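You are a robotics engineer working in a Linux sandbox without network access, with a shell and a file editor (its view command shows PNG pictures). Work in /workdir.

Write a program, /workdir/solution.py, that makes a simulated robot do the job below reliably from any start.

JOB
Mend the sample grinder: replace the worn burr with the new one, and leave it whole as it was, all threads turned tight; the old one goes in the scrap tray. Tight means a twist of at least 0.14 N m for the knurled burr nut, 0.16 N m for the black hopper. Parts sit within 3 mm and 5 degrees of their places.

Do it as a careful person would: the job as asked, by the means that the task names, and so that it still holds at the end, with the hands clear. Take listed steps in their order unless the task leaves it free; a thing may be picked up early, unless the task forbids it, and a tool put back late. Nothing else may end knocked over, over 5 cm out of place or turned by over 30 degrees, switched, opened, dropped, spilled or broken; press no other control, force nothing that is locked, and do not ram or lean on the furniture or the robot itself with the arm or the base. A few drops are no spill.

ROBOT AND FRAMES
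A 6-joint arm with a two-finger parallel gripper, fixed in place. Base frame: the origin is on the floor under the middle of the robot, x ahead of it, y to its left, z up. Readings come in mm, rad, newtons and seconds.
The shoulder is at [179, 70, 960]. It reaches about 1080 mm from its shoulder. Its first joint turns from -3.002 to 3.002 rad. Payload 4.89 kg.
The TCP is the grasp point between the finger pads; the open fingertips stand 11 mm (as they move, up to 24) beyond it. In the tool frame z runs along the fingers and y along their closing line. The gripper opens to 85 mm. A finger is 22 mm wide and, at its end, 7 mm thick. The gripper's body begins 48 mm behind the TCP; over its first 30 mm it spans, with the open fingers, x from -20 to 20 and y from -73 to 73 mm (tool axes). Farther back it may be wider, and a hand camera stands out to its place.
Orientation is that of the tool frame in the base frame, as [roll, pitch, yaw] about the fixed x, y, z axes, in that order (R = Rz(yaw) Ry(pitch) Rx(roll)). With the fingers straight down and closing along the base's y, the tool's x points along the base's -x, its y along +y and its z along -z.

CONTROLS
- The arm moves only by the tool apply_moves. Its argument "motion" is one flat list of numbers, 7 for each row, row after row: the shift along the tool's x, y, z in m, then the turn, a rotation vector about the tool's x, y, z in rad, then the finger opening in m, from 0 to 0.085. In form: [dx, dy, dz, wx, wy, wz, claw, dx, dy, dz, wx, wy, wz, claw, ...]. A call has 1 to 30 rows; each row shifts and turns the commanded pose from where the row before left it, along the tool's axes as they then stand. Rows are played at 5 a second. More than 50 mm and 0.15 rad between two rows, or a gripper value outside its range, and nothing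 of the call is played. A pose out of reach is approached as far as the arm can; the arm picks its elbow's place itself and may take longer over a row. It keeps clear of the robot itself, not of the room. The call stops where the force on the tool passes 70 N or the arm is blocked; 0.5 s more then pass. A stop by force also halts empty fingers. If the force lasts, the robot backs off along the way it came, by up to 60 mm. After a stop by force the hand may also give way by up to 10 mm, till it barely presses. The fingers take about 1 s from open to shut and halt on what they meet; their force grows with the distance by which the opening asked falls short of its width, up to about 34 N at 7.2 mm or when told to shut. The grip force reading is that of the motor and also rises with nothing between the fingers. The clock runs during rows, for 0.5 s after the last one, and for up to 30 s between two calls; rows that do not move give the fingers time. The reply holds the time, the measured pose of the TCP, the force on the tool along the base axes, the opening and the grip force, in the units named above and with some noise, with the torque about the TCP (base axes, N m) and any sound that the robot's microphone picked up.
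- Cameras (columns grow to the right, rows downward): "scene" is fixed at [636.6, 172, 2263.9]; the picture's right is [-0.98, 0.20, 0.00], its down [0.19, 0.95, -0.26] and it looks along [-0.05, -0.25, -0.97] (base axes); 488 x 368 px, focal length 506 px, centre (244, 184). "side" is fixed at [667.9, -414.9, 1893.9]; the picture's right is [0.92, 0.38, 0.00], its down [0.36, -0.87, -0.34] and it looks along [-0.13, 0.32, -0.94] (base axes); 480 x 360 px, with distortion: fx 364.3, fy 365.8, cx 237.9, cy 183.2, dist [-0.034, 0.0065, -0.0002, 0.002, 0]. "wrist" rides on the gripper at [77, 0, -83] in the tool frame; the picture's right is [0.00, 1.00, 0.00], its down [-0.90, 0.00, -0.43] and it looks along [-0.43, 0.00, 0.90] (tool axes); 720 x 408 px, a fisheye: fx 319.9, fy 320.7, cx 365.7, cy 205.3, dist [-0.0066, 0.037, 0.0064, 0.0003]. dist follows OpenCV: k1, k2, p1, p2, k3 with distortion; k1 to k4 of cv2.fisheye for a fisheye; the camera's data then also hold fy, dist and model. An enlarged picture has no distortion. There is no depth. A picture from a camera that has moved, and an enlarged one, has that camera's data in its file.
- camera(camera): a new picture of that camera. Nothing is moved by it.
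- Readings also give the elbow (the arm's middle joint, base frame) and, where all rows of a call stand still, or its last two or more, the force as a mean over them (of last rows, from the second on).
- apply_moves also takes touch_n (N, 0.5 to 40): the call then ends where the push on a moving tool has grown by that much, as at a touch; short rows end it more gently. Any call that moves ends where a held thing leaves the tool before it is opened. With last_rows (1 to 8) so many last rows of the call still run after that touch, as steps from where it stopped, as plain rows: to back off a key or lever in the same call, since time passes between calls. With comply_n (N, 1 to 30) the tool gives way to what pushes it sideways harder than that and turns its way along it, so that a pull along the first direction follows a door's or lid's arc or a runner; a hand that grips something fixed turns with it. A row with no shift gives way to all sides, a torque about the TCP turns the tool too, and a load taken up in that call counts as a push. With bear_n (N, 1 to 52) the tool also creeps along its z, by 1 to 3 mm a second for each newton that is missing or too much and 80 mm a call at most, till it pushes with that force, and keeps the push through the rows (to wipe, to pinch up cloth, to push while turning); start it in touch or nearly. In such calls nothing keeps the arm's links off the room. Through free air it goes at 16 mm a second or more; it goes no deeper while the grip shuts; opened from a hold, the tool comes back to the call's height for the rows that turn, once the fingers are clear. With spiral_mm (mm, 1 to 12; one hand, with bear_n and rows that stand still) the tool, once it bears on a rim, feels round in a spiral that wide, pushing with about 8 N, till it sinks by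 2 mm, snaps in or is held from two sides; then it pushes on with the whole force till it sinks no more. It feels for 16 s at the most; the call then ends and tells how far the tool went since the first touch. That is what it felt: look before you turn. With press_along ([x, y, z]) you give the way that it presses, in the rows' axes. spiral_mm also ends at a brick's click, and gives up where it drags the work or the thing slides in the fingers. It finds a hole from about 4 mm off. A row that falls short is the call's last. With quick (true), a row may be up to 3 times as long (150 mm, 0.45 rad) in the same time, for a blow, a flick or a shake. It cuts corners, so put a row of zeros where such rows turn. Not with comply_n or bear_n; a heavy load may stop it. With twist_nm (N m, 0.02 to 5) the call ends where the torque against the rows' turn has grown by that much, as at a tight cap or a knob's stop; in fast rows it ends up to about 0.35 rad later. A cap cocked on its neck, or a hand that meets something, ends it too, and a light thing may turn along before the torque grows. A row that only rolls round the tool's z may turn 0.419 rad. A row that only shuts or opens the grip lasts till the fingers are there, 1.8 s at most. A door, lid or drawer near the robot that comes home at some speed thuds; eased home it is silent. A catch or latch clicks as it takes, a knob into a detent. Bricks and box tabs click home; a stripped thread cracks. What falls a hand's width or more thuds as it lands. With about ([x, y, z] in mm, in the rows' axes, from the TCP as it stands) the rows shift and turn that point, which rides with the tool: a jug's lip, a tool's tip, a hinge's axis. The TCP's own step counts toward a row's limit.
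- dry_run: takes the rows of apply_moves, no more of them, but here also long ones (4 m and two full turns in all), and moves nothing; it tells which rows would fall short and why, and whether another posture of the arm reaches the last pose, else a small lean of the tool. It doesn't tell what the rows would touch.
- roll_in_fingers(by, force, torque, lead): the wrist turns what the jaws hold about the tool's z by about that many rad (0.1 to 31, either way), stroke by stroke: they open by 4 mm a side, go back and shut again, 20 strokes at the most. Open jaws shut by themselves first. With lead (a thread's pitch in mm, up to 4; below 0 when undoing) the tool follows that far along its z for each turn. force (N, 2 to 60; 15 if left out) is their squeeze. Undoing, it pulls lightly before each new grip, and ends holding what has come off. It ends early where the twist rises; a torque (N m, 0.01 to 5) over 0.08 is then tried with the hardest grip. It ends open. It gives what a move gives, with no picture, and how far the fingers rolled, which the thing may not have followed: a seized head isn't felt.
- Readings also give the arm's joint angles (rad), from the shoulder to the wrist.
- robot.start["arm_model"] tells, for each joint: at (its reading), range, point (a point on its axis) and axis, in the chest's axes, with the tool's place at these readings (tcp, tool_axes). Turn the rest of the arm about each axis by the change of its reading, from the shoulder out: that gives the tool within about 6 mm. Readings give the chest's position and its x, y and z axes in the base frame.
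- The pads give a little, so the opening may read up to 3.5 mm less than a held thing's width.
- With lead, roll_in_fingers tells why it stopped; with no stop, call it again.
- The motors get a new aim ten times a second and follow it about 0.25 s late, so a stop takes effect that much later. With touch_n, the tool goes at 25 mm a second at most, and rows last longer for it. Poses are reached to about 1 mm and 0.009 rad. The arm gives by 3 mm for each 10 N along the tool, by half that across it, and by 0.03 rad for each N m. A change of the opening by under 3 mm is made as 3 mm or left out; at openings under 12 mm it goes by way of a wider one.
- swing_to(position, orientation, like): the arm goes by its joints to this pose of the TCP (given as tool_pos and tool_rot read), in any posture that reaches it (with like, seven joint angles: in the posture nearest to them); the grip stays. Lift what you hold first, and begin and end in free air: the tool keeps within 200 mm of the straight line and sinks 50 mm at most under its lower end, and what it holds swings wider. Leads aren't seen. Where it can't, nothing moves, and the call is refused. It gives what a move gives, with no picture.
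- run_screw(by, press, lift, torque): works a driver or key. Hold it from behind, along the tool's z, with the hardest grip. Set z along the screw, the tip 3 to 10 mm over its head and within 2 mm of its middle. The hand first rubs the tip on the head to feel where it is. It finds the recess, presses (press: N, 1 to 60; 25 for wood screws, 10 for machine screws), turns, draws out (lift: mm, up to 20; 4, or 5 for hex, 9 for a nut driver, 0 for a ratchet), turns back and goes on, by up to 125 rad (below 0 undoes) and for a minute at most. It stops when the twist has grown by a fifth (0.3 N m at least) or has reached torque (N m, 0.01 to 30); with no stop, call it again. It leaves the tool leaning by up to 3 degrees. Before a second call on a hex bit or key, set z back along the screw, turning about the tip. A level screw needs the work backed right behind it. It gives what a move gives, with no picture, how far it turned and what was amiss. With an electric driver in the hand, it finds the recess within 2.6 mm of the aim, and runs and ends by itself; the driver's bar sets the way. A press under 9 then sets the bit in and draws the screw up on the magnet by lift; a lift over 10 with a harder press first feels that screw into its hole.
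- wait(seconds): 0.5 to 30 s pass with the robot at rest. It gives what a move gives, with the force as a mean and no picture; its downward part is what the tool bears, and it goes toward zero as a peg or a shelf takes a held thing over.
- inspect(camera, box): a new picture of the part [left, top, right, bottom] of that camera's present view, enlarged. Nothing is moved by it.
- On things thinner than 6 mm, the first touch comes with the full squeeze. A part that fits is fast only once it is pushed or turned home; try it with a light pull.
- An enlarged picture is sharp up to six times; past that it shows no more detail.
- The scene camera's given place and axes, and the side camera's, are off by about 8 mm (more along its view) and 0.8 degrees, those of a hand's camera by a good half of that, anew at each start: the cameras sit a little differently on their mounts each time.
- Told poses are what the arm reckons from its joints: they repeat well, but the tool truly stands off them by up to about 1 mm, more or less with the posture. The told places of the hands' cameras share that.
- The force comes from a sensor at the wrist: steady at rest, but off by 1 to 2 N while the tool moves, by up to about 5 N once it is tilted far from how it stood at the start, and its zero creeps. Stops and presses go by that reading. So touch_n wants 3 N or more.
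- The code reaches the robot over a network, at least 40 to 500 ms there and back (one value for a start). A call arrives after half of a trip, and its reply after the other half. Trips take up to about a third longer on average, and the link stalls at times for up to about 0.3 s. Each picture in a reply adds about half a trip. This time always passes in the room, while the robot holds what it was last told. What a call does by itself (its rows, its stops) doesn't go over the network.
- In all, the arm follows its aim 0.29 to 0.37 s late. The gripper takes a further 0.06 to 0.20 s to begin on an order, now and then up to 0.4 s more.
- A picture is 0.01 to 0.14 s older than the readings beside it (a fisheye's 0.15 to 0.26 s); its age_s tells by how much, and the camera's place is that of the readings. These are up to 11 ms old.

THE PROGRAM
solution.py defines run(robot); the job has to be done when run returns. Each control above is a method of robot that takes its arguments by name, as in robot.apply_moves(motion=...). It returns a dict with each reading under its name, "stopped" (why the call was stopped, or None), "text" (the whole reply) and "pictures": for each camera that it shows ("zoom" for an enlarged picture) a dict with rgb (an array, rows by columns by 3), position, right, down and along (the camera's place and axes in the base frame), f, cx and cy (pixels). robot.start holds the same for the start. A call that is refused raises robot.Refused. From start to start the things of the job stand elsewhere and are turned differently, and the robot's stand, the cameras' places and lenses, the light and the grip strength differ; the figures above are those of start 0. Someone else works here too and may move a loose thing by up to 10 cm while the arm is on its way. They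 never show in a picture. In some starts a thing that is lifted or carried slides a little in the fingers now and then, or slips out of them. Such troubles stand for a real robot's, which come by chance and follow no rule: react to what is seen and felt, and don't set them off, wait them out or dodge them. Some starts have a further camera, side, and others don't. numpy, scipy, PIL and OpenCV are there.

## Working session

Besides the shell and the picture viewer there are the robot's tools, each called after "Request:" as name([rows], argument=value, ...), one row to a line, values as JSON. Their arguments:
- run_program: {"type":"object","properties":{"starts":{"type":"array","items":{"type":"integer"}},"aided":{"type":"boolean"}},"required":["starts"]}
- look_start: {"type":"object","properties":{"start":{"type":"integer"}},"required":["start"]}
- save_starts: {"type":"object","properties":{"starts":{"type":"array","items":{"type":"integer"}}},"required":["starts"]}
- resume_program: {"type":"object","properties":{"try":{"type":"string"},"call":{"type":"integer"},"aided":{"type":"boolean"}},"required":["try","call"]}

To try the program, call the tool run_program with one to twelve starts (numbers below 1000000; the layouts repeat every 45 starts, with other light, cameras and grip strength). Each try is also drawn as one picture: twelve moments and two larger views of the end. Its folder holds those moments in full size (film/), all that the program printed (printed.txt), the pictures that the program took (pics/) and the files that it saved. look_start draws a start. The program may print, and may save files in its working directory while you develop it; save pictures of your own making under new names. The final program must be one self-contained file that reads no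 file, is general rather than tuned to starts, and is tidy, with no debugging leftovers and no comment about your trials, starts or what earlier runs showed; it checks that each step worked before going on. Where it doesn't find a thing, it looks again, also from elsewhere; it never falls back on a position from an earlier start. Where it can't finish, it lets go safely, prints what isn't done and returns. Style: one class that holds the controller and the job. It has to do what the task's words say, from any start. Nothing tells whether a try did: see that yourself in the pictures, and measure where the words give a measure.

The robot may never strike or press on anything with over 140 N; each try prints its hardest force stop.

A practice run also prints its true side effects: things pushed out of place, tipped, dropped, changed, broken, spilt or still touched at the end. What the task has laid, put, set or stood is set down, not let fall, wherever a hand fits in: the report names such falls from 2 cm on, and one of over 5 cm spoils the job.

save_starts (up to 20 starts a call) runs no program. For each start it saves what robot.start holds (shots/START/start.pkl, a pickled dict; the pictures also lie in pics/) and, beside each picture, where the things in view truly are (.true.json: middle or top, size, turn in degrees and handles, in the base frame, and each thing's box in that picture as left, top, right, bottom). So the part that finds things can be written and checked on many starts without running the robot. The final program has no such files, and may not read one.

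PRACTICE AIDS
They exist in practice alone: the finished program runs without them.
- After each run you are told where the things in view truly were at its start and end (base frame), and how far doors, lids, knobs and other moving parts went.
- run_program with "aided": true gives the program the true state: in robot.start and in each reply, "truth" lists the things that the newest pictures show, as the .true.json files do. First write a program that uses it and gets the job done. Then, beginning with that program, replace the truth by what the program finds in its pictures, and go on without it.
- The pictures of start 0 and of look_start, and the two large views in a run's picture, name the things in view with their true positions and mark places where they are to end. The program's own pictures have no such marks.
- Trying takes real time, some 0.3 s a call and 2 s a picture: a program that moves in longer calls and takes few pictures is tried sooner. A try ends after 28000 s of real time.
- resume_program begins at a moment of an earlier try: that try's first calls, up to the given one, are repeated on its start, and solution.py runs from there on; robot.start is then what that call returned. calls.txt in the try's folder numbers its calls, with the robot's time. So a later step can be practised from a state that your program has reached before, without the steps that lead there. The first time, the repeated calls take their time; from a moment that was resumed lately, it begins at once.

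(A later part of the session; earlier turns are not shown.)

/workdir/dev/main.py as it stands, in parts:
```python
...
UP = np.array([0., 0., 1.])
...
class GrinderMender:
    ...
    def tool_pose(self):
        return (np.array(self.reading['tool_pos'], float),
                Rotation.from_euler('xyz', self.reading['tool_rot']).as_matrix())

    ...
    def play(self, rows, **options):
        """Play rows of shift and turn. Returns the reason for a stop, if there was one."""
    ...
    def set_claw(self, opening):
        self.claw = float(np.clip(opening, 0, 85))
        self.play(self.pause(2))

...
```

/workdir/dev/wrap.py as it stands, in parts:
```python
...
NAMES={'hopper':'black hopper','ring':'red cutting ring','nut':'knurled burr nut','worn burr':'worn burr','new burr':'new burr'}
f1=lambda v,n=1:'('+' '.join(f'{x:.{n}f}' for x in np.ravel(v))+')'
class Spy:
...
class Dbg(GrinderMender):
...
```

```bash
cd /workdir && sed -n 930,1340p dev/main.py
```

```text
            raise InterruptedError("the hopper's rim was not felt")
        position, rotation = self.tool_pose()
        rim_height = position[2] - 20.7 * np.linalg.norm(rotation[2, 2]) - 11 * np.hypot(*rotation[:2, 2])
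        self.rise(15)
        if self.calibrate(sights, rim_height - rim + nut.seat + nut.height, .2) > 2:
            raise InterruptedError('the sights of the nut do not agree')
        return views

    def look_at_grinder(self, twist=None):
        """Measure the grinder's axis afresh."""
        name = 'nut' if 'nut' in self.stack else 'neck'
        part = PARTS[name]
        below = PARTS[self.held].grip if self.held else 24
        distance = self.stack_height() - part.seat + below + 14
        first = self.twist() if twist is None else twist
        for twist, extra in ((first, 0), (first, 90), (first - np.copysign(1.6, first), 90)):
            foot = self.on_bench(self.axis, part.seat)
            self.travel(*self.vantage(foot, twist, (66, 0, distance + extra)))
            for guess in self.spot_faces(self.snapshot(), name, foot, 130) if extra else [foot]:
                sight = self.measure(name, guess)
                if sight is not None and abs(sight.foot[2] - foot[2]) < 12:
                    self.axis = self.on_bench(self.levelled(name, sight, part.seat))
                    return
        raise InterruptedError('the grinder was not seen')

    def look_on_grinder(self, name):
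        """The height of a part's foot if it is on the grinder's axis, else None; and whether it is home."""
        part = PARTS[name]
        foot = self.on_bench(self.axis, part.seat)
        top = max(self.stack_height(), part.seat + part.height + 12)
        wide, on_shaft = part.outer > 20, 'burr' in name
        first, height = self.twist(), None
        for twist in (first, first - np.copysign(1.4, first)):
            self.travel(*self.vantage(foot, twist, (30, 0, top - part.seat + 36)))
            sight = self.measure(name, foot, 2.5, free_tilt=wide, on_shaft=on_shaft)
            if (sight is not None and abs(sight.foot[2] - foot[2]) < (2.7 if wide else 6) and sight.normal[2] > np.cos(.06)
                    and np.linalg.norm((self.levelled(name, sight, part.seat) - foot)[:2]) < 2):
                return part.seat, True
            sight = self.measure(name, foot, 10, (0, 6, 12, 24, 36), free_tilt=wide, on_shaft=on_shaft)
            if sight is not None and -6 < sight.foot[2] - foot[2] < 60:
                height = max(sight.foot[2] - self.bench, part.seat)
        return height, False

    # ---- Handling

    def grasp_pose(self, name, foot, twist, lean=0.):
        rotation = self.orient(self.heading(foot) + twist) @ Rotation.from_rotvec([0, lean, 0]).as_matrix()
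        tips = foot + (PARTS[name].grip - 22 + 12 * abs(np.sin(lean))) * UP
        return tips - (22 - 8 * abs(np.sin(lean))) * rotation[:, 2], rotation

    def awkwardness(self, pose, claw, ignore):
        """The cost of a pose that comes near to the things around or lies beyond the arm's reach."""
        return self.crowding(*pose, claw, ignore) + 40000 * np.linalg.norm(self.within_reach(*pose)[1] - pose[1])

    def best_grasp(self, name, foot, handy, leans=(0, .08, -.08, .16, -.16, .3, -.3), ignore=None):
        """The cost and the pose of the grasp that keeps best clear of the things around, with a twist near a handy one."""
        options = []
        for twist in np.linspace(-2.8, 2.8, 15):
            for lean in leans:
                pose = self.grasp_pose(name, foot, twist, lean)
                cost = self.awkwardness(pose, PARTS[name].width + 16, ignore or name)
                options.append((cost + 15 * (twist - handy) ** 2 + 3000 * abs(lean), pose))
        return min(options, key=lambda option: option[0])

    def take_hold(self, name, foot, normal=UP):
        """Note that a part in the given pose now goes with the tool."""
        position, rotation = self.tool_pose()
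        rims = foot + self.rims(name, normal).reshape(-1, 3)
        self.held, self.hold = name, Record(foot=(foot - position) @ rotation, normal=normal @ rotation,
                                            rims=(rims - position) @ rotation)
        self.places.pop(name, None)
        self.stack.pop(name, None)

    def look_in_hand(self):
        """Measure how the part really sits between the fingers. Returns whether it was seen."""
        position, rotation = self.tool_pose()
        foot, normal = position + rotation @ self.hold.foot, rotation @ self.hold.normal
        sight = self.measure(self.held, foot, 5, (0,), [normal], True)
        if sight is not None:
            # The distance is the least certain part of a sight, and a part does not slide upward.
            ray = sight.centre - sight.origin
            sight.foot = sight.foot + ray / ray[2] * .6 * np.clip(foot[2] - sight.foot[2], -4, 1.5)
        else:
            tilted = [Rotation.from_rotvec(angle * rotation[:, 1]).apply(normal) for angle in (0, .13, -.13, .26, -.26, .4, -.4)]
            sight = self.measure(self.held, foot, 16, (0, -6, -12, -18, 6), tilted, True)
            sight = sight and self.measure(self.held, sight.foot, 5, (0, 3, -3), [sight.normal, normal], True)
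        if sight is not None:
            self.take_hold(self.held, sight.foot, sight.normal)
        return sight is not None

    def carry_pose(self, foot, twist):
        """The tool's pose that has the held part upright with its foot at the given place."""
        rotation = self.orient(self.heading(foot) + twist)
        rotation = Rotation.from_rotvec(self.swing(rotation @ self.hold.normal, UP)).as_matrix() @ rotation
        return foot - rotation @ self.hold.foot, rotation

    def held_foot(self):
        position, rotation = self.tool_pose()
        return position + rotation @ self.hold.foot

    def descend(self, name, position, rotation, distance):
        """Bring the open fingers to a grasp, feeling their way along the last stretch."""
        while self.gaps(position - distance * rotation[:, 2], rotation, ignore=name).min() < 3 and distance < 220:
            distance += 20
        self.travel(position - distance * rotation[:, 2], rotation)
        if self.feel(position, rotation, 5.) and np.linalg.norm(self.aim[0] - position) > 4:
            raise InterruptedError(f'the fingers met something on their way to the {name}')

    def pick(self, name):
        """Pick up a part from the bench."""
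        part = PARTS[name]
        self.find_loose(name)
        foot = self.places[name]
        position, rotation = self.best_grasp(name, foot, (.8, -.8, 2., -2.)[self.retries % 4])[1]
        self.claw = min(part.width + 20, 85)
        distance = part.height - part.grip + 38
        self.travel(position - distance * rotation[:, 2], rotation)
        sight = self.measure(name, foot, 12)
        if sight is None:
            raise InterruptedError(f'the {name} is no longer where it was')
        self.places[name] = self.standing(name, sight)
        self.spots.setdefault(name, self.places[name])
        self.descend(name, position + self.places[name] - foot, rotation, distance)
        self.grip(name)
        self.take_hold(name, self.places[name])
        self.rise(20)

    def set_down(self, foot, twist):
        """Lower the held part onto a level place and let go. Returns False if it lands on something else."""
        name = self.held
        self.travel(*self.carry_pose(foot + 24 * UP, twist))
        self.look_in_hand()
        touched = self.feel(*self.carry_pose(foot - 8 * UP, twist))
        landed = self.held_foot()
        if not touched or landed[2] > foot[2] + 7:
            self.rise(35)
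            return False
        self.release(name)
        self.places[name] = np.r_[landed[:2], foot[2]]
        self.rise(PARTS[name].height - PARTS[name].grip + 40, 25)
        return True

    def put_aside(self):
        """Stand the held part on its spot, or on another if that is taken."""
        name = self.held
        for _ in range(3):
            spot = self.spots[name]
            pose = self.best_grasp(name, spot, self.twist(), (0,))[1]
            if self.set_down(spot, self.yaw_and_lean(*pose)[0] - self.heading(spot)):
                return
            self.chart.room[np.linalg.norm(self.chart.points - spot, axis=1) < 50] = 0
            self.find_spot(name)
        raise RuntimeError(f'the {name} cannot be set down')

    def put_in_tray(self):
        foot = self.on_bench(self.tray.centre, TRAY_FLOOR)
        twists = np.linspace(-2.4, 2.4, 17)
        poses = [self.within_reach(*self.carry_pose(foot, twist)) for twist in twists]
        costs = [self.crowding(*pose, 50, 'tray') + 15 * (twist - self.twist()) ** 2
                 + 60 * abs(pose[1][:, 1] @ self.tray.axes[:, 1]) for twist, pose in zip(twists, poses)]
        if not self.set_down(foot, twists[np.argmin(costs)]):
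            raise InterruptedError('the worn burr did not reach the floor of the tray')

    def lies_in_tray(self, name):
        self.claw = 85.
        self.find_tray()
        floor = self.on_bench(self.tray.centre, TRAY_FLOOR)
        sight = self.measure(name, floor, 45)
        lie = Record(foot=self.levelled(name, sight, TRAY_FLOOR), normal=UP) if sight else self.examine(name, floor)
        if lie is None:
            return False
        middle = lie.foot + PARTS[name].height / 2 * lie.normal
        self.places[name] = self.on_bench(middle, TRAY_FLOOR)
        return bool((np.abs((middle - floor) @ self.tray.axes) < [45, 33, 20]).all())

    # ---- Threads and fits

    def reach_for(self, name, twist):
        """Bring the open fingers around a part on the grinder and grip it."""
        part = PARTS[name]
        position, rotation = self.grasp_pose(name, self.on_bench(self.axis, self.stack[name]), twist)
        self.claw = part.width + 18
        self.travel(self.on_bench(position, self.stack_height() + 34), rotation)
        if self.feel(position, rotation, 5.) and self.aim[0][2] > position[2] + 3:
            raise InterruptedError(f'the fingers met something on their way to the {name}')
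        self.grip(name)

    def regrip(self, name, twist):
        """Let go of a part on its thread, wind the wrist back and grip it again, centred on the axis."""
        self.release(name)
        self.roll(self.twist() - twist)
        self.glide(self.grasp_pose(name, self.on_bench(self.axis, self.stack[name]), twist))
        self.grip(name)

    def turn(self, name, angle, pace=.4, **options):
        """Turn a gripped part on its thread and keep track of its height. Returns the reason for a stop."""
        part = PARTS[name]
        before = self.twist()
        stopped = self.roll(angle, part.pitch, pace, **options)
        height = self.stack[name] + (self.twist() - before) * part.pitch / (2 * np.pi)
        self.stack[name] = np.clip(height, part.seat, part.seat + part.thread + .5)
        return stopped

    def unscrew(self, name):
        """Turn a gripped part until a light pull lifts it."""
        part = PARTS[name]
        for _ in range(int(part.thread / part.pitch * np.pi / STROKE) + 7):
            self.turn(name, -2 * STROKE, twist_nm=.45)
            if self.stack[name] > part.seat + part.thread and not self.feel(self.aim[0] + 7 * UP, self.aim[1], 5.):
                return
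            self.regrip(name, -STROKE)
        raise InterruptedError(f'the {name} does not come off')

    def tighten(self, name):
        """Turn a seated part in small steps to its torque. Returns the greatest torque reached."""
        part = PARTS[name]
        self.regrip(name, 1.)
        zero = np.mean([self.robot.wait(seconds=.5)['ft_torque'][2] for _ in range(2)])
        torque = greatest = 0.
        for _ in range(30):
            self.roll(np.clip(.5 * (part.torque - greatest) / .65, .025, .07))
            torque = self.reading['ft_torque'][2] - zero
            greatest = max(greatest, torque)
            self.note('torque', torque)
            if torque >= part.torque:
                break
        return greatest

    def screw_on(self, name):
        """Run a gripped part down its thread and tighten it."""
        part = PARTS[name]
        for _ in range(int(part.thread / part.pitch * np.pi / STROKE) + 6):
            near = self.stack[name] - part.seat < part.pitch + 1
            if self.turn(name, self.twist() + STROKE, .15 if near else .35, twist_nm=.08):
                self.note('stop at', self.stack[name] - part.seat)
                if self.stack[name] - part.seat > 2.5:
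                    self.regrip(name, 1.)
                    if self.turn(name, 1., .08, twist_nm=.1):
                        raise InterruptedError(f'the {name} binds before it is home')
                elif self.tighten(name) > part.tight + .02:
                    return
            self.regrip(name, STROKE)
        raise InterruptedError(f'the {name} does not come tight')

    def insert(self, name, twist):
        """Lower the held part over the shaft until it rests on its seat or on the start of its thread."""
        part = PARTS[name]
        position, rotation = self.carry_pose(self.on_bench(self.axis, part.seat - 4), twist)
        self.glide(self.carry_pose(self.on_bench(self.axis, self.stack_height() + 4), twist), pace=5., rest=1)
        searches = 0
        for _ in range(14):
            before = self.held_foot()[2]
            self.feel(position, rotation)
            if self.held_foot()[2] < self.bench + part.seat + part.thread + 1.8:
                return
            if before - self.held_foot()[2] < .7:
                searches += 1
                if searches > 2:
                    break
                self.play(self.pause(4), bear_n=8, spiral_mm=2 * searches + 1)
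                self.aim = self.tool_pose()[0], self.aim[1]
            position = np.r_[(self.tool_pose()[0] + .12 * np.array(self.reading['contact_force']))[:2], position[2]]
        raise InterruptedError(f'the {name} does not go on')

    # ---- The job

    def prepare(self):
        """Find the grinder, the tray, the new burr and room to put parts aside."""
        self.find_grinder()
        views = self.study_grinder()
        self.claw = 85.
        views += self.survey([(170, 60, 0.), (-130, 90, 0.)])
        self.first_views = views
        self.wood = np.median([self.wood_colour(view) for view in views], 0)
        self.card = self.spot_card(views) or self.spot_card(views + self.wide_survey())
        self.tray = self.spot_tray(views, self.axis, 420)
        self.chart_bench(views)
        if self.tray is None:
            self.find_tray()
        for place in self.spot_loose(views, 'new burr'):
            lie = self.look_for('new burr', place, 0.)
            if lie is not None:
                self.places['new burr'] = lie.foot
                return
        self.find_loose('new burr')

    def lift_off(self, name):
        """Take a part off the grinder."""
        part = PARTS[name]
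        twist = -STROKE if part.thread else 0.
        self.look_at_grinder(twist)
        self.reach_for(name, twist)
        if part.thread:
            self.unscrew(name)
        self.take_hold(name, self.tool_pose()[0] - part.grip * UP)
        self.rise(max(self.bench + self.stack_height() + 12 - self.held_foot()[2], 3), 10)

    def fetch(self, name):
        """Get a part into the hand from wherever it is."""
        if name in self.places and np.linalg.norm((self.places[name] - self.axis)[:2]) < 70:
            self.claw = 85.
            height, _ = self.look_on_grinder(name)
            if height is not None:
                self.stack[name] = height
                del self.places[name]
            else:
                lie = self.examine(name, self.axis, range(132, 183, 3))
                if lie is not None:
                    self.turn_over(name, lie)
        if name in self.stack:
            self.lift_off(name)
        elif self.held != name:
            self.pick(name)
        if name == 'nut':
            self.nut_normal = UP

    def remove(self, name):
        if name not in self.spots:
            self.find_spot(name)
        self.fetch(name)
        self.put_aside()

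    def discard(self, name):
        if name in self.places and self.lies_in_tray(name):
            return
        self.find_tray()
        self.fetch(name)
        self.put_in_tray()
        if not self.lies_in_tray(name):
            raise InterruptedError(f'the {name} was not seen in the tray')

    def held_within(self, offset, tilt):
        """Whether the held part is no farther off the tool's axis and tilted no more than given."""
        x, y, z = self.hold.foot
        return np.hypot(x, y) < offset and -self.hold.normal[2] > np.cos(tilt) and -4 < z - PARTS[self.held].grip < 9

    def fit(self, name):
        part = PARTS[name]
        if self.held or not self.retries:
            self.look_at_grinder()
        self.fetch(name)
        twist = max(self.twist(), 0.) if part.thread else self.twist()
        self.travel(*self.carry_pose(self.on_bench(self.axis, self.stack_height() + 14), twist))
        if not (self.look_in_hand() and self.held_within(9, .3)):
            self.put_aside()
            raise InterruptedError(f'the {name} sat badly in the fingers')
        self.insert(name, twist)
        if name == 'nut' and self.held_foot()[2] < self.bench + part.seat + 3:
            # Both ends of the nut look alike, but only its foot takes the thread.
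            self.rise(24, 8)
            self.nut_normal = -UP
            self.put_aside()
            raise InterruptedError('the nut is upside down')
        self.stack[name] = self.held_foot()[2] - self.bench
        centred = self.held_within(1.3, .025)
        self.held = None
        if part.thread:
            if not centred:
                self.regrip(name, STROKE)
            self.screw_on(name)
        self.release(name)
        self.rise(45, 20)
        height, home = self.look_on_grinder(name)
        if height is None:
            del self.stack[name]
            self.places[name] = self.axis
        else:
            self.stack[name] = height
        if not home:
            raise InterruptedError(f'the {name} does not sit well')

    def clear_hand(self):
        """After a mishap, open empty fingers and lift the tool clear."""
        if not self.held:
            self.set_claw(min(self.reading['opening'] + 20, 85))
        below = PARTS[self.held].grip if self.held else 24
        self.rise(max(self.bench + self.stack_height() + below + 15 - self.aim[0][2], 5))

    def attempt(self, step, *arguments):
        for self.retries in range(ATTEMPTS):
            try:
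                return step(*arguments)
            except InterruptedError as trouble:
                print(f'Trying again: {trouble}.')
                self.clear_hand()
        raise RuntimeError('a step failed again and again')

    def run(self):
        steps = [('find the things', self.prepare)]
        steps += [(f'take off the {name}', self.remove, name) for name in ('hopper', 'ring', 'nut')]
        steps += [('put the worn burr in the tray', self.discard, 'worn burr')]
        steps += [(f'fit the {name}', self.fit, name) for name in ('new burr', 'nut', 'ring', 'hopper')]
        steps += [('check the tray', self.discard, 'worn burr')]
        try:
            while steps:
                self.attempt(*steps[0][1:])
                steps.pop(0)
            print('The grinder is mended.')
        except (RuntimeError, InterruptedError, self.robot.Refused) as trouble:
            print(f'Giving up: {trouble}. Not done: {", ".join(step[0] for step in steps)}.')
        self.clear_hand()


def run(robot):
    GrinderMender(robot).run()
```

```bash
cd /workdir && cat dev/wrap.py dev/x3.py mk.sh dev/ed.py mont2.py; ls runs/016_start4; for s in 4 1; do echo == $s; cat runs/016_start$s/printed.txt; tail -40 runs/016_start$s/log.txt | cut -c1-220; done
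```

```text
# ---------------- dev logging
import time, pickle
NAMES={'hopper':'black hopper','ring':'red cutting ring','nut':'knurled burr nut','worn burr':'worn burr','new burr':'new burr'}
f1=lambda v,n=1:'('+' '.join(f'{x:.{n}f}' for x in np.ravel(v))+')'
class Spy:
    def __init__(s,r): s.r=r; s.start=r.start; s.Refused=r.Refused; s.truth={}; s.n=0; s.t=0; s.log=open('log.txt','w'); s.keep(r.start)
    def keep(s,rep):
        s.t=rep.get('t',s.t)
        for t in rep.get('truth') or []:
            old=s.truth.get(t['name']); s.truth[t['name']]=t
        return rep
    def say(s,*a): print(f'{s.n:4d} {s.t:6.1f}',*a,file=s.log,flush=True)
    def __getattr__(s,k):
        def call(**kw):
            s.n+=1; rep=s.keep(getattr(s.r,k)(**kw))
            extra=[x for x in rep['text'].split('\n') if x.split(':')[0] not in ('t','tool_pos','tool_rot','contact_force','ft_torque','opening','grip_force','joint angles','elbow','chest position','chest axes','mean force',"joints allow a turn about the tool's z of")] if k=='apply_moves' else []
            extra=[x for x in extra if not x.startswith('stops so far')]
            if extra: s.say('   ~',{a:b for a,b in kw.items() if a!='motion'},' | '.join(extra).split('; the commanded')[0][:200].replace('the force on the tool changed by as much as was asked','touch'),'p',f1(rep['tool_pos']),'F',f1(rep['contact_force']),'op',rep['opening'])
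            return rep
        return call
class Dbg(GrinderMender):
    meas=[]
    def tr(s,name):
        t=s.robot.truth.get(NAMES.get(name,'red cutting ring' if 0 else ''))
        return t
    def note(s,name,*a):
        if len(a)<3: return s.robot.say('   .',name,f1(a,3))
        r,q,view,c,n=a; t=s.tr(name); e=''
        if t: e='err'+f1(c-PARTS[name].height/2*n-t['centre'])+f' truetilt {t["tilt"]}'
        elif s.axis is not None: e='vs axis'+f1(c-s.on_bench(s.axis,PARTS[name].seat+PARTS[name].height))
        col=''
        if s.wood is not None:
            h=s.hue(s.sample(view,c+s.circle(np.mean(PARTS[name].radii),0,24)[None])[0][0])-s.wood; col=f1(np.median(h,0)[:2],2)+str(s.colour_fits(view,name,c,n))
        s.meas.append(dict(n=s.robot.n,name=name,r=r,q=q,c=c,normal=n,pos=view['position'],f=view['f'],cx=view['cx'],truth=t,held=s.held,pose=s.tool_pose(),mount=s.mount,axis=s.axis,bench=s.bench,wood=s.wood)); pickle.dump(s.meas,open('meas.pkl','wb'))
        s.robot.say(f'   m {name} r={r:.2f} q={q:.2f} c={f1(c)} n={f1(np.degrees(n[:2]))}',e,col)
    def note_lie(s,name,near,floors,views,lie):
        t=s.tr(name); c=lie.foot+PARTS[name].height/2*lie.normal
        s.robot.say(f'   lie {name} score {lie.score:.2f} c={f1(c)} n={f1(lie.normal,2)} tilt {np.degrees(np.arccos(lie.normal[2])):.0f}',t and f'err {f1(c-t["centre"])} truetilt {t["tilt"]} yaw {t["yaw"]}')
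        pickle.dump(dict(name=name,near=near,floors=floors,views=slim(views),mount=s.mount,axis=s.axis,bench=s.bench,wood=s.wood,truth=t,lie=vars(lie)),open(f'lie{s.robot.n:04d}.pkl','wb'))
def slim(views): return [{k:(v.astype(np.uint8) if k=='rgb' else v) for k,v in w.items() if k!='tone'} for w in views]
def traced(k,after=None):
    def f(s,*a,**kw):
        s.robot.say('>',k,*[x if isinstance(x,str) else f1(x) for x in a if isinstance(x,(str,float,int,np.ndarray))])
        try: r=getattr(GrinderMender,k)(s,*a,**kw)
        except Exception as e:
            s.robot.say('!',k,repr(e)); raise
        if after: s.robot.say('<',k,after(s,r))
        return r
    setattr(Dbg,k,f)
for k in 'remove discard turn_over changes find_spot fit pick put_aside put_in_tray set_down unscrew tighten screw_on find_loose wide_survey clear_hand'.split(): traced(k)
traced('study_grinder',lambda s,r:f'mount {f1(s.mount[:3])} {f1(np.degrees(s.mount[3:]),2)} axis {f1(s.axis)}')
traced('prepare',lambda s,r:f'card {s.card and (f1(s.card.centre),f1(s.card.axes[:2,1],2),round(float(s.card.score),2))} true {s.robot.truth.get("grinder leaflet",{}).get("centre")} tray {f1(s.tray.centre)} {s.tray.score:.2f} true {s.robot.truth.get("scrap",{}).get("top")}')
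traced('find_tray',lambda s,r:f'tray {f1(s.tray.centre)} {s.tray.score:.2f} true {s.robot.truth.get("scrap",{}).get("top")}')
traced('look_at_grinder',lambda s,r:f'axis {f1(s.axis)}')
traced('look_in_hand',lambda s,r:f'{r} foot {f1(s.hold.foot)} n {f1(np.degrees(s.hold.normal[:2]))}')
traced('insert',lambda s,r:f'foot-axis {f1(s.held_foot()-s.axis)} F {f1(s.reading["contact_force"])} aimerr {f1(s.tool_pose()[0]-s.aim[0])}')
def _roll(s,a,*b,**kw):
    r=GrinderMender.roll(s,a,*b,**kw)
    if kw: s.robot.say(f'   roll {a:.1f} p-axis {f1(s.tool_pose()[0]-s.axis)} F {f1(s.reading["contact_force"])} Tz {s.reading["ft_torque"][2]} op {s.reading["opening"]} gf {s.reading["grip_force"]}')
    return r
Dbg.roll=_roll
def _card(s,views):
    pickle.dump(dict(views=[{k:(v.astype(np.uint8) if k=='rgb' else v) for k,v in w.items() if k!='tone'} for w in views],mount=s.mount,axis=s.axis,bench=s.bench,truth=s.robot.truth),open('survey.pkl','wb'))
    return GrinderMender.spot_card(s,views)
Dbg.spot_card=_card
def run(robot):
    spy=Spy(robot); d=Dbg(spy); d.run(); print('cpu',round(time.process_time()))

def run(robot):
    spy=Spy(robot); d=Dbg(spy); T=spy.truth
    d.prepare()
    key={658:0,671:1,741:2,700:3,630:4,650:5,579:6,749:7,597:8,646:9,464:10,536:11}[round(T['sample grinder']['centre'][0])]
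    todo=[('hopper',),('ring',),('new burr',),('nut',)][key%4]
    def flip(name,lie): return Record(foot=lie.foot+PARTS[name].height*lie.normal,normal=-lie.normal)
    def see(name):
        d.claw=85.; lie=d.examine(name,d.places[name]); t=T[NAMES[name]]
        print(name,'true tilt',t['tilt'],'moved',f1(np.array(t['centre'])-d.places[name],0),'found',lie and (f1(lie.normal,2),round(float(lie.score),2),f1(lie.foot+PARTS[name].height/2*lie.normal-t['centre'])))
        return lie
    for name in ('new burr','hopper','ring','nut'):
        if name!='new burr': d.attempt(d.remove,name)
        if name in todo:
            try:
                lie=see(name)
                d.turn_over(name,flip(name,Record(foot=d.places[name],normal=UP)))
                lie=see(name)
                if name=='nut' and lie.normal@d.nut_normal>0: lie=flip(name,lie)
                d.turn_over(name,flip(name,lie)); lie=see(name)
                if name=='nut': d.nut_normal=-UP
                d.places[name]=d.places[name]+[0,0,0]
                d.find_loose(name); lie=see(name)
            except Exception as e: print('ERR',repr(e))
            d.clear_hand(); return
#!/bin/bash
cd /workdir; cat dev/main.py dev/wrap.py $1 > solution.py; python3 -c "import ast;ast.parse(open('solution.py').read())"
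import re
class Ed:
    def __init__(s,f='/workdir/dev/main.py'): s.f=f; s.s=open(f).read()
    def rep(s,a,b,n=1):
        assert s.s.count(a)>=1 and (not n or s.s.count(a)==n),(a,s.s.count(a)); s.s=s.s.replace(a,b)
    def span(s,name):
        m=re.search(r'    def '+name+r'\(.*?(?=\n\n    (def |@|# ----)|\n\n\ndef run)',s.s,re.S); assert m,name; return m
    def method(s,name,body): m=s.span(name); s.s=s.s[:m.start()]+body.strip('\n')+s.s[m.end():]
    def after(s,name,body): m=s.span(name); s.s=s.s[:m.end()]+'\n\n'+body.strip('\n')+s.s[m.end():]
    def drop(s,name): m=s.span(name); s.s=s.s[:m.start()]+s.s[m.end()+2:]
    def save(s): open(s.f,'w').write(s.s)
import sys
from PIL import Image, ImageDraw
out,cols,W=sys.argv[1],int(sys.argv[2]),int(sys.argv[3]); files=sys.argv[4:]
ims=[Image.open(f).convert('RGB') for f in files]
ims=[i.resize((W,int(i.height*W/i.width)),Image.LANCZOS) for i in ims]
H=max(i.height for i in ims); rows=(len(ims)+cols-1)//cols
m=Image.new('RGB',(W*cols,H*rows)); d=ImageDraw.Draw(m)
for k,i in enumerate(ims):
    m.paste(i,((k%cols)*W,(k//cols)*H)); p=files[k].split('/'); d.text(((k%cols)*W+3,(k//cols)*H+3),(p[-3] if len(p)>2 else '')+' '+p[-1],fill=(255,255,0))
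m.save(out)
calls.txt
film
film.png
lie0041.pkl
log.txt
meas.pkl
pics
printed.txt
solution.py
survey.pkl
== 4
new burr true tilt 0 moved (-1 -0 13) found ('(0.00 0.00 1.00)', 0.76, '(0.1 -0.5 -0.5)')
ERR InterruptedError('the new burr could not be set down')
   0    0.0 > prepare
   5    5.2    m nut r=0.85 q=0.96 c=(737.6 -362.6 1087.5) n=(0.0 0.0) err(3.6 -1.6 -4.0) truetilt 0 
   5    5.2 > study_grinder
   8   10.7    m nut r=0.93 q=0.97 c=(733.7 -359.0 1087.7) n=(0.0 0.0) err(-0.3 2.0 -3.8) truetilt 0 
  11   15.1    m nut r=0.88 q=1.00 c=(737.4 -360.6 1088.2) n=(0.0 0.0) err(3.4 0.4 -3.3) truetilt 0 
  14   19.3    m nut r=0.88 q=0.95 c=(735.2 -361.4 1088.5) n=(0.0 0.0) err(1.2 -0.4 -3.0) truetilt 0 
  17   23.6    m nut r=0.93 q=0.99 c=(734.6 -360.7 1092.1) n=(0.0 0.0) err(0.6 0.3 0.6) truetilt 0 
  19   26.1    m nut r=0.89 q=0.94 c=(734.3 -360.7 1091.2) n=(0.0 0.0) err(0.3 0.3 -0.3) truetilt 0 
  21   30.2    m nut r=0.92 q=1.00 c=(734.7 -361.1 1093.1) n=(0.0 0.0) err(0.7 -0.1 1.6) truetilt 0 
  23   34.4    m nut r=0.90 q=0.97 c=(734.6 -361.0 1092.1) n=(0.0 0.0) err(0.6 0.0 0.6) truetilt 0 
  25   41.5    ~ {'touch_n': 3.5} stopped in row 15: touch p (733.9 -361.0 1151.1) F (-0.1 -0.2 0.8) op 50.4
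  26   42.7 < study_grinder mount (-0.6 0.3 -3.8) (-0.21 0.12 -0.26) axis (734.6 -361.0 909.5)
  33   54.2    m new burr r=0.96 q=1.00 c=(576.8 -129.1 929.7) n=(0.0 0.0) err(1.8 -0.1 -4.3) truetilt 0 (-0.20 -0.29)True
  33   54.2 < prepare card ('(758.6 -475.0 909.5)', '(-0.02 -1.00)', 1.88) true [754.0, -570.0, 1043.0] tray (926.6 -237.0 921.5) 0.78 true [925.0, -235.0, 914.0]
  41   72.0    lie new burr score 0.76 c=(575.1 -129.5 921.5) n=(0.00 0.00 1.00) tilt 0 err (0.1 -0.5 -0.5) truetilt 0 yaw -115.0
  41   72.0 > turn_over new burr
  48  107.2    ~ {'touch_n': 4.0} stopped in row 1: touch p (633.7 -204.6 955.9) F (1.9 1.5 -2.5) op 33.7
  48  107.2 ! turn_over InterruptedError('the new burr could not be set down')
  48  107.2 > clear_hand
== 1
hopper true tilt 0 moved (0 0 42) found ('(0.00 0.00 1.00)', 0.83, '(-0.1 -0.2 0.6)')
hopper true tilt 97 moved (36 34 34) found ('(0.87 0.50 0.00)', 0.61, '(0.7 0.2 1.6)')
hopper true tilt 97 moved (36 -58 34) found None
ERR InterruptedError('the hopper could not be set down')
  33   68.7 < prepare card ('(645.8 -510.4 910.1)', '(0.06 -1.00)', 2.0) true [650.0, -603.0, 1043.0] tray (761.8 -222.4 922.1) 0.96 true [757.0, -221.0, 914.0]
  33   68.7 > remove hopper
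  33   68.7 > find_spot hopper
  35   72.9    . bare (0.409)
  37   75.9    . bare (0.471)
  39   79.2    . bare (0.471)
  41   82.2    . bare (0.422)
  43   85.1    . bare (0.469)
  43   85.1 > look_at_grinder (-2.8)
  45   92.0    m nut r=0.93 q=1.00 c=(658.2 -402.6 1091.8) n=(0.0 0.0) err(0.2 -0.6 0.3) truetilt 0 (-0.01 0.60)True
  45   92.0 < look_at_grinder axis (658.2 -402.6 910.1)
  48  102.7 > unscrew hopper
  49  107.0    roll -5.5 p-axis (0.1 -0.3 210.3) F (0.0 -0.4 0.8) Tz 0.01 op 57.1 gf 27.3
  54  120.0    roll -5.5 p-axis (0.2 -0.1 211.5) F (0.5 -0.4 0.4) Tz 0.01 op 57.6 gf 26.6
  59  133.1    roll -5.5 p-axis (0.1 -0.1 213.1) F (-0.4 0.1 -0.4) Tz -0.02 op 57.6 gf 25.9
  61  137.0 > put_aside
  61  137.0 > set_down (501.8 -282.4 910.1) (2.4)
  62  142.7 > look_in_hand
  63  142.7    m hopper r=0.72 q=0.98 c=(501.6 -282.6 1019.1) n=(-0.1 -0.2) err(-0.3 -0.5 0.6) truetilt 0 (-0.14 -0.24)True
  63  142.7 < look_in_hand True foot (-0.2 0.4 71.8) n (0.2 0.0)
  64  146.8    ~ {'touch_n': 4.0} stopped in row 12: touch p (502.2 -282.4 982.5) F (-0.2 -0.2 0.6) op 57.6
  74  168.3    lie hopper score 0.83 c=(501.9 -282.2 952.6) n=(0.00 0.00 1.00) tilt 0 err (-0.1 -0.2 0.6) truetilt 0 yaw 22.0
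  74  168.3 > turn_over hopper
  80  194.5    ~ {'touch_n': 4.0} stopped in row 9: touch p (521.9 -270.8 979.6) F (0.6 3.1 4.7) op 57.6
  91  220.8    lie hopper score 0.61 c=(538.7 -247.8 945.6) n=(0.87 0.50 0.00) tilt 90 err (0.7 0.2 1.6) truetilt 97 yaw -87.0
  91  220.8 > turn_over hopper
  97  247.8    ~ {'touch_n': 4.0} stopped in row 9: touch p (485.3 -272.7 955.9) F (-1.8 -2.6 3.0) op 70.3
 108  274.8    lie hopper score 0.31 c=(513.3 -319.3 968.3) n=(0.08 0.25 0.97) tilt 15 err (-24.7 20.7 24.3) truetilt 97 yaw 73.0
 108  274.8 > find_loose hopper
 118  309.6    lie hopper score 0.31 c=(515.6 -314.7 968.5) n=(0.09 0.49 0.87) tilt 30 err (-22.4 25.3 24.5) truetilt 97 yaw 73.0
 118  309.6 > changes hopper
 133  351.0    m hopper r=0.57 q=0.59 c=(668.0 -443.3 994.9) n=(0.0 0.0) err(130.0 -103.3 8.4) truetilt 97 (-0.12 -0.19)True
 134  351.0    m hopper r=0.56 q=0.55 c=(661.0 -443.3 996.2) n=(0.0 0.0) err(123.0 -103.3 9.7) truetilt 97 (-0.05 -0.07)True
 142  374.0    lie hopper score 0.39 c=(682.9 -396.0 968.5) n=(0.38 -0.32 0.87) tilt 30 err (144.9 -56.0 24.5) truetilt 97 yaw 73.0
 152  408.9    lie hopper score 0.58 c=(539.3 -339.0 945.4) n=(0.94 -0.34 0.00) tilt 90 err (1.3 1.0 1.4) truetilt 97 yaw 73.0
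 152  408.9 > turn_over hopper
 158  437.1    ~ {'touch_n': 4.0} stopped in row 5: touch p (495.9 -278.1 962.1) F (-1.3 -1.7 4.1) op 57.6
 158  437.1 ! turn_over InterruptedError('the hopper could not be set down')
 158  437.1 ! find_loose InterruptedError('the hopper could not be set down')
 158  437.1 > clear_hand
```

```bash
cd /workdir && for s in 8 6 2 7 5 10; do echo == $s; cat runs/016_start$s/printed.txt; grep -n -A40 'turn_over' runs/016_start$s/log.txt | grep -v ' m ' | cut -c1-200 | head -30; done
```

```text
== 8
new burr true tilt 0 moved (-0 1 11) found ('(0.00 0.00 1.00)', 0.69, '(-0.6 -1.4 0.8)')
ERR InterruptedError('the new burr could not be set down')
16:  41   76.1 > turn_over new burr
17-  47  110.3    ~ {} out of reach, approached as far as the arm can: row 16 (row 16: the arm would meet the robot's body; short by 8.0 mm and 0.052 rad) p (706.0 -210.4 980.9) F (-5.9 0.2 -3.6) op 3
18:  48  116.0 ! turn_over InterruptedError('the new burr could not be set down')
19-  48  116.0 > clear_hand
== 6
hopper true tilt 0 moved (-0 0 42) found ('(0.00 0.00 1.00)', 0.85, '(0.3 -0.4 0.6)')
hopper true tilt 96 moved (23 33 34) found ('(0.77 0.64 0.00)', 0.61, '(-0.2 -0.6 1.4)')
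ERR InterruptedError('the hopper could not be set down')
32:  66  141.2 > turn_over hopper
33-  72  166.3    ~ {'touch_n': 4.0} stopped in row 9: touch p (791.2 -114.9 978.4) F (-0.5 2.0 -0.6) op 58.1
34-  83  189.1    lie hopper score 0.61 c=(800.8 -101.6 945.4) n=(0.77 0.64 0.00) tilt 90 err (-0.2 -0.6 1.4) truetilt 96 yaw 129.0
35:  83  189.1 > turn_over hopper
36-  89  216.6    ~ {'touch_n': 4.0} stopped in row 7: touch p (787.7 -118.3 960.4) F (-0.3 1.9 -1.2) op 71.3
37:  89  216.6 ! turn_over InterruptedError('the hopper could not be set down')
38-  89  216.6 > clear_hand
== 2
ring true tilt 0 moved (-0 -0 16) found ('(0.00 0.00 -1.00)', 1.04, '(-0.9 0.4 0.3)')
ring true tilt 0 moved (-3 -8 16) found ('(0.00 0.00 -1.00)', 1.04, '(-1.2 0.0 0.3)')
ring true tilt 0 moved (-1 -1 16) found ('(0.00 0.00 -1.00)', 1.05, '(-0.7 0.7 0.3)')
ring true tilt 0 moved (-0 -0 16) found ('(0.00 0.00 -1.00)', 1.04, '(-1.1 0.3 0.3)')
46:  83  183.1 > turn_over ring
47-  90  218.7    ~ {'touch_n': 4.0} stopped in row 12: touch p (636.5 -69.1 940.5) F (-0.5 -0.3 -0.4) op 50.8
48- 101  242.2    lie ring score 1.04 c=(629.8 -87.0 926.3) n=(0.00 0.00 -1.00) tilt 180 err (-1.2 0.0 0.3) truetilt 0 yaw 107.0
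49: 101  242.2 > turn_over ring
50- 107  275.5    ~ {'touch_n': 4.0} stopped in row 11: touch p (777.2 -379.4 935.9) F (-0.3 -0.2 0.7) op 51.6
51- 118  298.3    lie ring score 1.05 c=(776.3 -379.3 926.3) n=(0.00 0.00 -1.00) tilt 180 err (-0.7 0.7 0.3) truetilt 0 yaw 44.0
52- 118  298.3 > find_loose ring
54- 129  332.9    lie ring score 1.04 c=(775.9 -379.7 926.3) n=(0.00 0.00 -1.00) tilt 180 err (-1.1 0.3 0.3) truetilt 0 yaw 44.0
55- 129  332.9 > clear_hand
== 7
ring true tilt 0 moved (0 -0 16) found ('(0.00 0.00 -1.00)', 1.06, '(-1.8 0.4 0.0)')
ring true tilt 0 moved (25 -18 16) found ('(0.00 0.00 -1.00)', 1.04, '(-1.2 0.1 0.0)')
ring true tilt 0 moved (-2 -1 16) found ('(0.00 0.00 -1.00)', 1.08, '(-0.9 -0.3 0.0)')
ring true tilt 0 moved (0 -0 16) found ('(0.00 0.00 -1.00)', 1.06, '(-0.5 0.2 0.0)')
44:  79  158.1 > turn_over ring
45-  86  194.4    ~ {'touch_n': 4.0} stopped in row 11: touch p (459.7 -306.8 942.4) F (-0.1 -2.0 0.6) op 52.2
46-  97  217.1    lie ring score 1.04 c=(492.8 -331.9 926.0) n=(0.00 0.00 -1.00) tilt 180 err (-1.2 0.1 0.0) truetilt 0 yaw -41.0
47:  97  217.1 > turn_over ring
48- 104  251.7    ~ {'touch_n': 4.0} stopped in row 11: touch p (816.6 -290.4 936.2) F (-0.7 -0.6 1.0) op 50.7
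49- 115  271.1    lie ring score 1.08 c=(814.1 -291.3 926.0) n=(0.00 0.00 -1.00) tilt 180 err (-0.9 -0.3 0.0) truetilt 0 yaw 158.0
50- 115  271.1 > find_loose ring
52- 126  303.3    lie ring score 1.06 c=(814.5 -290.8 926.0) n=(0.00 0.00 -1.00) tilt 180 err (-0.5 0.2 0.0) truetilt 0 yaw 158.0
53- 126  303.3 > clear_hand
== 5
nut true tilt 0 moved (0 -0 6) found ('(0.00 0.00 1.00)', 0.92, '(-0.2 -0.2 1.9)')
nut true tilt 0 moved (8 -3 6) found ('(0.00 0.00 -1.00)', 0.91, '(0.1 -0.2 1.9)')
nut true tilt 0 moved (11 -6 6) found ('(0.00 0.00 1.00)', 0.92, '(-0.2 -0.4 1.9)')
ERR InterruptedError('the nut does not stand up')
68: 132  288.5 > turn_over nut
69- 138  326.1    ~ {'touch_n': 4.0} stopped in row 12: touch p (500.5 -387.1 931.2) F (0.6 -0.4 -0.3) op 20.7
70- 149  350.0    lie nut score 0.91 c=(525.1 -396.2 918.9) n=(0.00 0.00 -1.00) tilt 180 err (0.1 -0.2 1.9) truetilt 0 yaw -141.0
71: 149  350.0 > turn_over nut
72- 155  388.5    ~ {'touch_n': 4.0} stopped in row 12: touch p (501.0 -387.1 932.1) F (0.9 0.0 0.2) op 20.1
73- 166  412.4    lie nut score 0.92 c=(527.8 -399.4 918.9) n=(0.00 0.00 1.00) tilt 0 err (-0.2 -0.4 1.9) truetilt 0 yaw -59.0
74- 166  412.4 > find_loose nut
77: 170  434.7 > turn_over nut
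78- 176  454.0    ~ {'touch_n': 4.0} stopped in row 12: touch p (500.2 -386.6 931.8) F (1.4 0.1 0.2) op 20.7
81: 183  463.5 > turn_over nut
82- 189  482.7    ~ {'touch_n': 4.0} stopped in row 11: touch p (500.8 -387.0 932.1) F (-0.5 0.0 -0.1) op 20.1
85: 196  492.2 > turn_over nut
86- 202  513.6    ~ {'touch_n': 4.0} stopped in row 12: touch p (499.9 -387.0 931.6) F (0.1 0.0 -1.5) op 20.4
89: 209  523.3 > turn_over nut
90- 215  544.1    ~ {'touch_n': 4.0} stopped in row 12: touch p (499.5 -386.8 931.7) F (0.9 0.5 -1.3) op 20.4
93: 222  553.6 > turn_over nut
94- 228  574.4    ~ {'touch_n': 4.0} stopped in row 11: touch p (499.9 -386.6 931.4) F (0.2 0.1 0.5) op 20.1
97: 235  583.9 > turn_over nut
98- 241  603.3    ~ {'touch_n': 4.0} stopped in row 12: touch p (500.8 -386.3 931.4) F (0.6 0.1 -0.2) op 20.7
99- 244  608.3 ! find_loose InterruptedError('the nut does not stand up')
100- 244  608.3 > clear_hand
== 10
nut true tilt 0 moved (-0 0 8) found ('(0.00 0.00 1.00)', 0.9, '(-0.8 -0.4 -0.6)')
nut true tilt 0 moved (7 -1 8) found ('(0.00 0.00 -1.00)', 0.9, '(-0.6 0.6 -0.5)')
nut true tilt 0 moved (7 1 8) found ('(0.00 0.00 -1.00)', 0.91, '(-0.6 0.2 -0.5)')
ERR InterruptedError('the nut does not stand up')
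64: 124  311.6 > turn_over nut
65- 130  351.5    ~ {'touch_n': 4.0} stopped in row 11: touch p (561.3 -294.5 929.9) F (1.0 4.0 3.5) op 20.7
66- 141  377.3    lie nut score 0.90 c=(586.4 -297.4 916.5) n=(0.00 0.00 -1.00) tilt 180 err (-0.6 0.6 -0.5) truetilt 0 yaw -138.0
67: 141  377.3 > turn_over nut
68- 147  417.4    ~ {'touch_n': 4.0} stopped in row 11: touch p (561.6 -293.6 929.3) F (0.5 3.7 3.3) op 20.4
69- 158  443.1    lie nut score 0.91 c=(586.4 -295.8 916.5) n=(0.00 0.00 -1.00) tilt 180 err (-0.6 0.2 -0.5) truetilt 0 yaw -105.0
70- 158  443.1 > find_loose nut
73: 162  467.3 > turn_over nut
74- 168  488.4    ~ {'touch_n': 4.0} stopped in row 11: touch p (561.7 -294.1 929.7) F (0.6 4.4 2.8) op 19.9
77: 175  498.1 > turn_over nut
78- 181  519.2    ~ {'touch_n': 4.0} stopped in row 11: touch p (561.9 -294.1 929.6) F (1.0 4.2 3.2) op 19.9
81: 188  529.1 > turn_over nut
82- 194  550.3    ~ {'touch_n': 4.0} stopped in row 11: touch p (562.0 -293.8 929.4) F (0.9 4.2 3.5) op 19.9
85: 201  560.2 > turn_over nut
86- 207  581.1    ~ {'touch_n': 4.0} stopped in row 11: touch p (562.1 -294.2 929.3) F (0.8 4.4 3.5) op 19.9
89: 214  590.6 > turn_over nut
90- 220  611.6    ~ {'touch_n': 4.0} stopped in row 11: touch p (561.5 -294.3 929.1) F (0.8 4.4 2.5) op 20.4
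92: 226  621.4 > turn_over nut
93- 232  641.9    ~ {'touch_n': 4.0} stopped in row 12: touch p (561.6 -294.2 929.0) F (1.4 4.1 3.4) op 20.7
94- 235  647.8 ! find_loose InterruptedError('the nut does not stand up')
95- 235  647.8 > clear_hand
```

View /workdir/runs/016_start4/film.png

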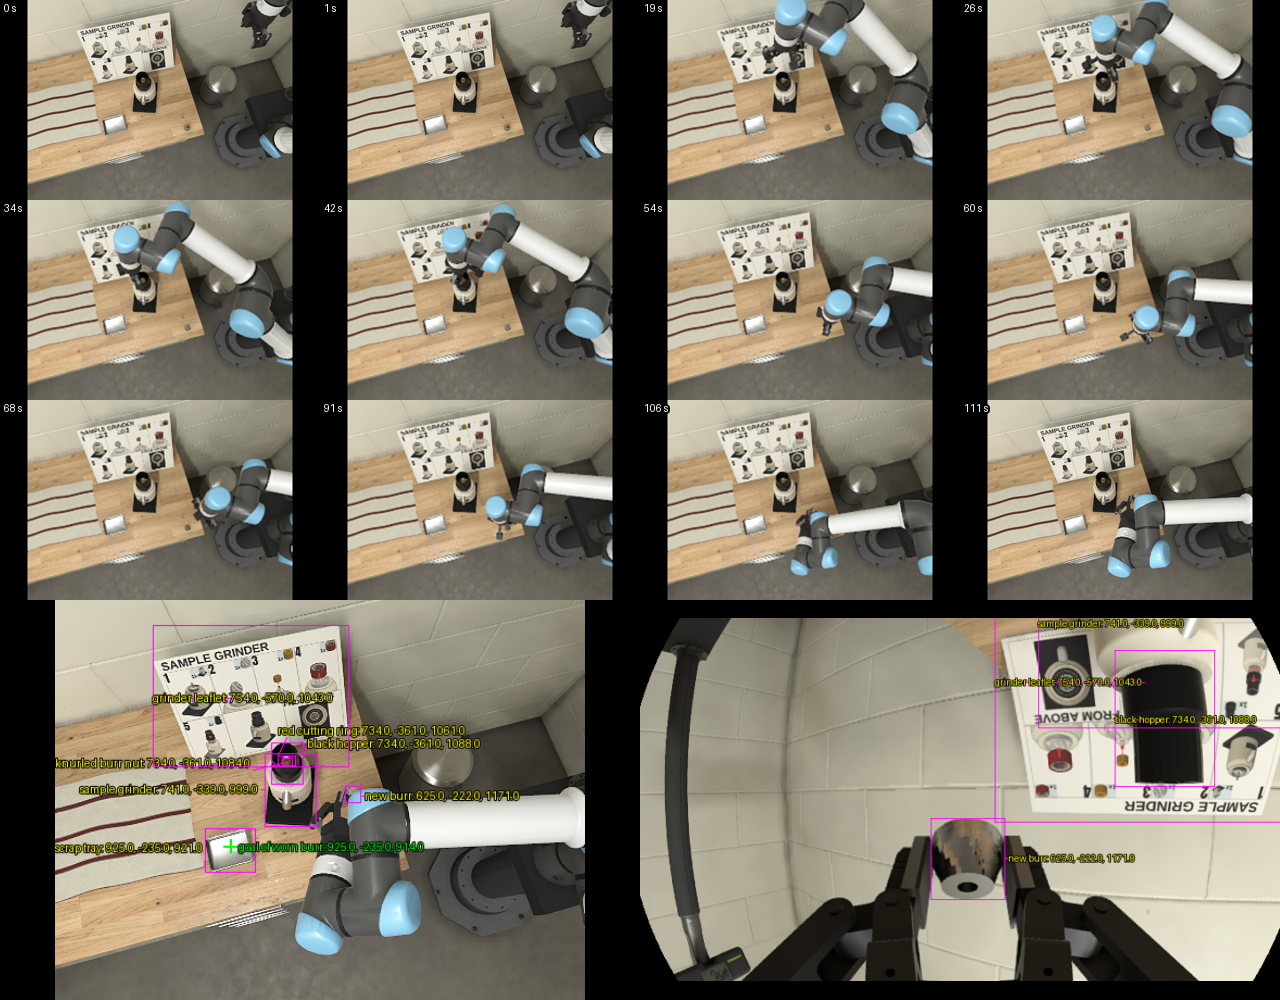

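View /workdir/runs/016_start5/film.png

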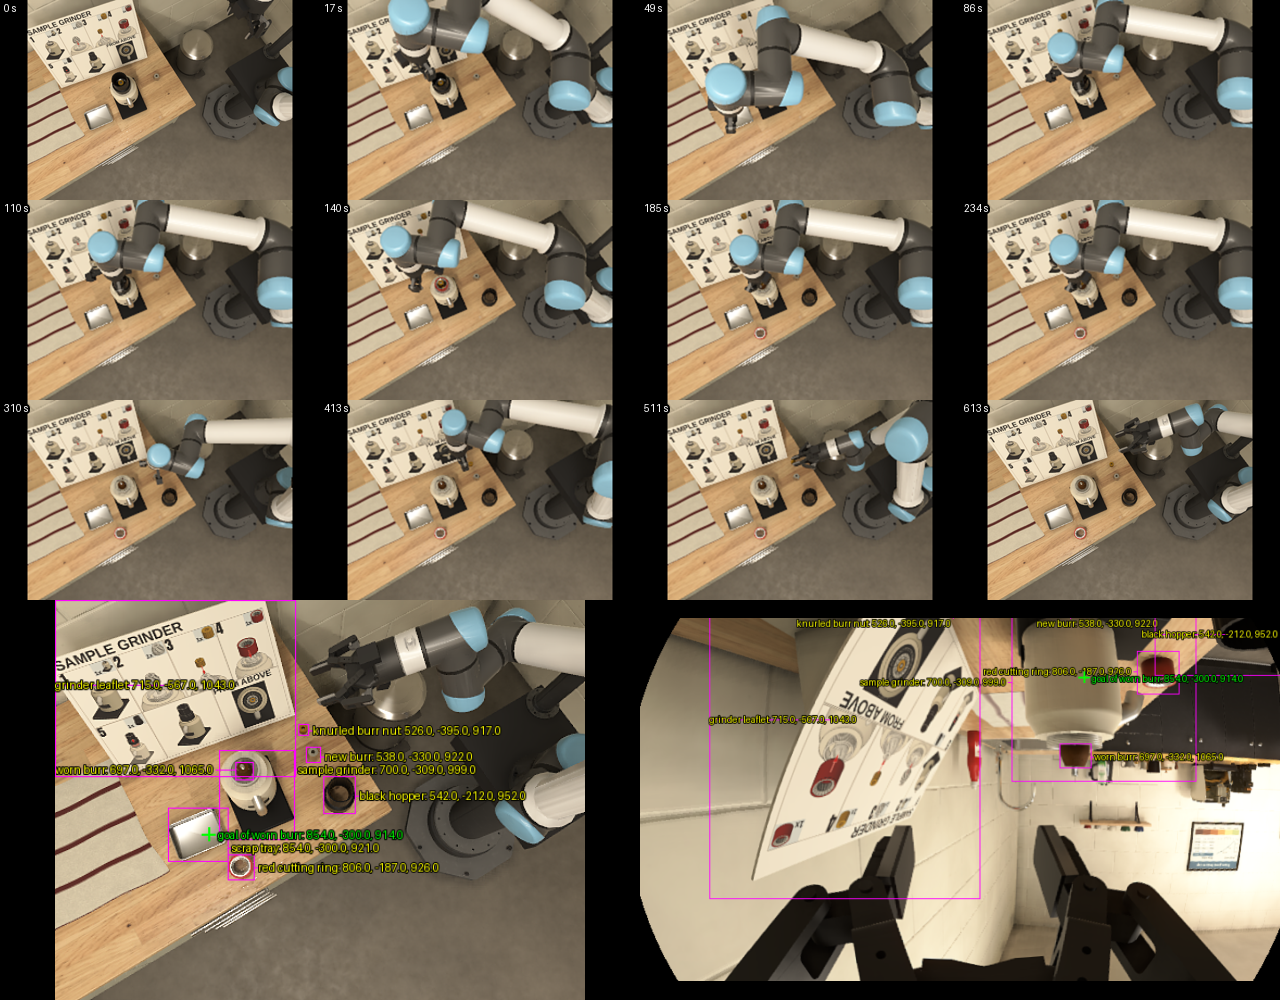

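```bash
cd /workdir && sed -n 128,142p runs/016_start5/calls.txt | cut -c1-260; ls runs/016_start5/pics | tail -60 | tr '\n' ' '; nproc
```

```text
128 279.9 s inspect
129 284.1 s apply_moves
130 284.3 s inspect
131 288.5 s apply_moves
132 288.7 s inspect
133 310.3 s apply_moves
134 314.9 s apply_moves
135 316.8 s apply_moves
136 318.1 s apply_moves
137 323.1 s apply_moves
138 326.1 s apply_moves
139 327.8 s apply_moves
140 329.4 s apply_moves
141 331.1 s apply_moves
142 336.8 s apply_moves
156_zoom.json 156_zoom.png 159_zoom.json 159_zoom.png 161_zoom.json 161_zoom.png 163_zoom.json 163_zoom.png 176_zoom.json 176_zoom.png 178_zoom.json 178_zoom.png 181_zoom.json 181_zoom.png 183_zoom.json 183_zoom.png 196_zoom.json 196_zoom.png 198_zoom.json 198_zoom.png 200_zoom.json 200_zoom.png 202_zoom.json 202_zoom.png 206_wrist.json 206_wrist.png 207_zoom.json 207_zoom.png 208_zoom.json 208_zoom.png 220_wrist.json 220_wrist.png 221_zoom.json 221_zoom.png 222_zoom.json 222_zoom.png 234_wrist.json 234_wrist.png 235_zoom.json 235_zoom.png 236_zoom.json 236_zoom.png 248_wrist.json 248_wrist.png 249_zoom.json 249_zoom.png 250_zoom.json 250_zoom.png 262_wrist.json 262_wrist.png 263_zoom.json 263_zoom.png 264_zoom.json 264_zoom.png 276_wrist.json 276_wrist.png 277_zoom.json 277_zoom.png 278_zoom.json 278_zoom.png 2
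```

```bash
cd /workdir && cat > dev/x4.py <<'EOF'

def run(robot):
    spy=Spy(robot); d=Dbg.__new__(Dbg); d.robot=spy; d.reading=robot.start; d.aim=d.tool_pose(); d.claw=11.4; d.held=None; d.base=np.array([60,0,960.])
    def show(k):
        spy.inspect(camera='wrist',box=[266,200,466,400]); spy.camera(camera='wrist'); t=spy.truth.get(NAMES['nut'])
        print(k,f1(d.tool_pose()[0]),f1(d.tool_pose()[1][:,2],2),d.reading['opening'],d.reading['contact_force'],t)
    show('leaned')
    R=d.aim[1]
    d.play([(-2.5*UP@R,np.zeros(3))]*13,touch_n=4.); show('touch')
    d.set_claw(37); show('open')
    d.play([((-20*R[:,2]+10*UP)@R/3,np.zeros(3))]*3); show('back')
EOF
./mk.sh dev/x4.py
```

```text
(no output)
```

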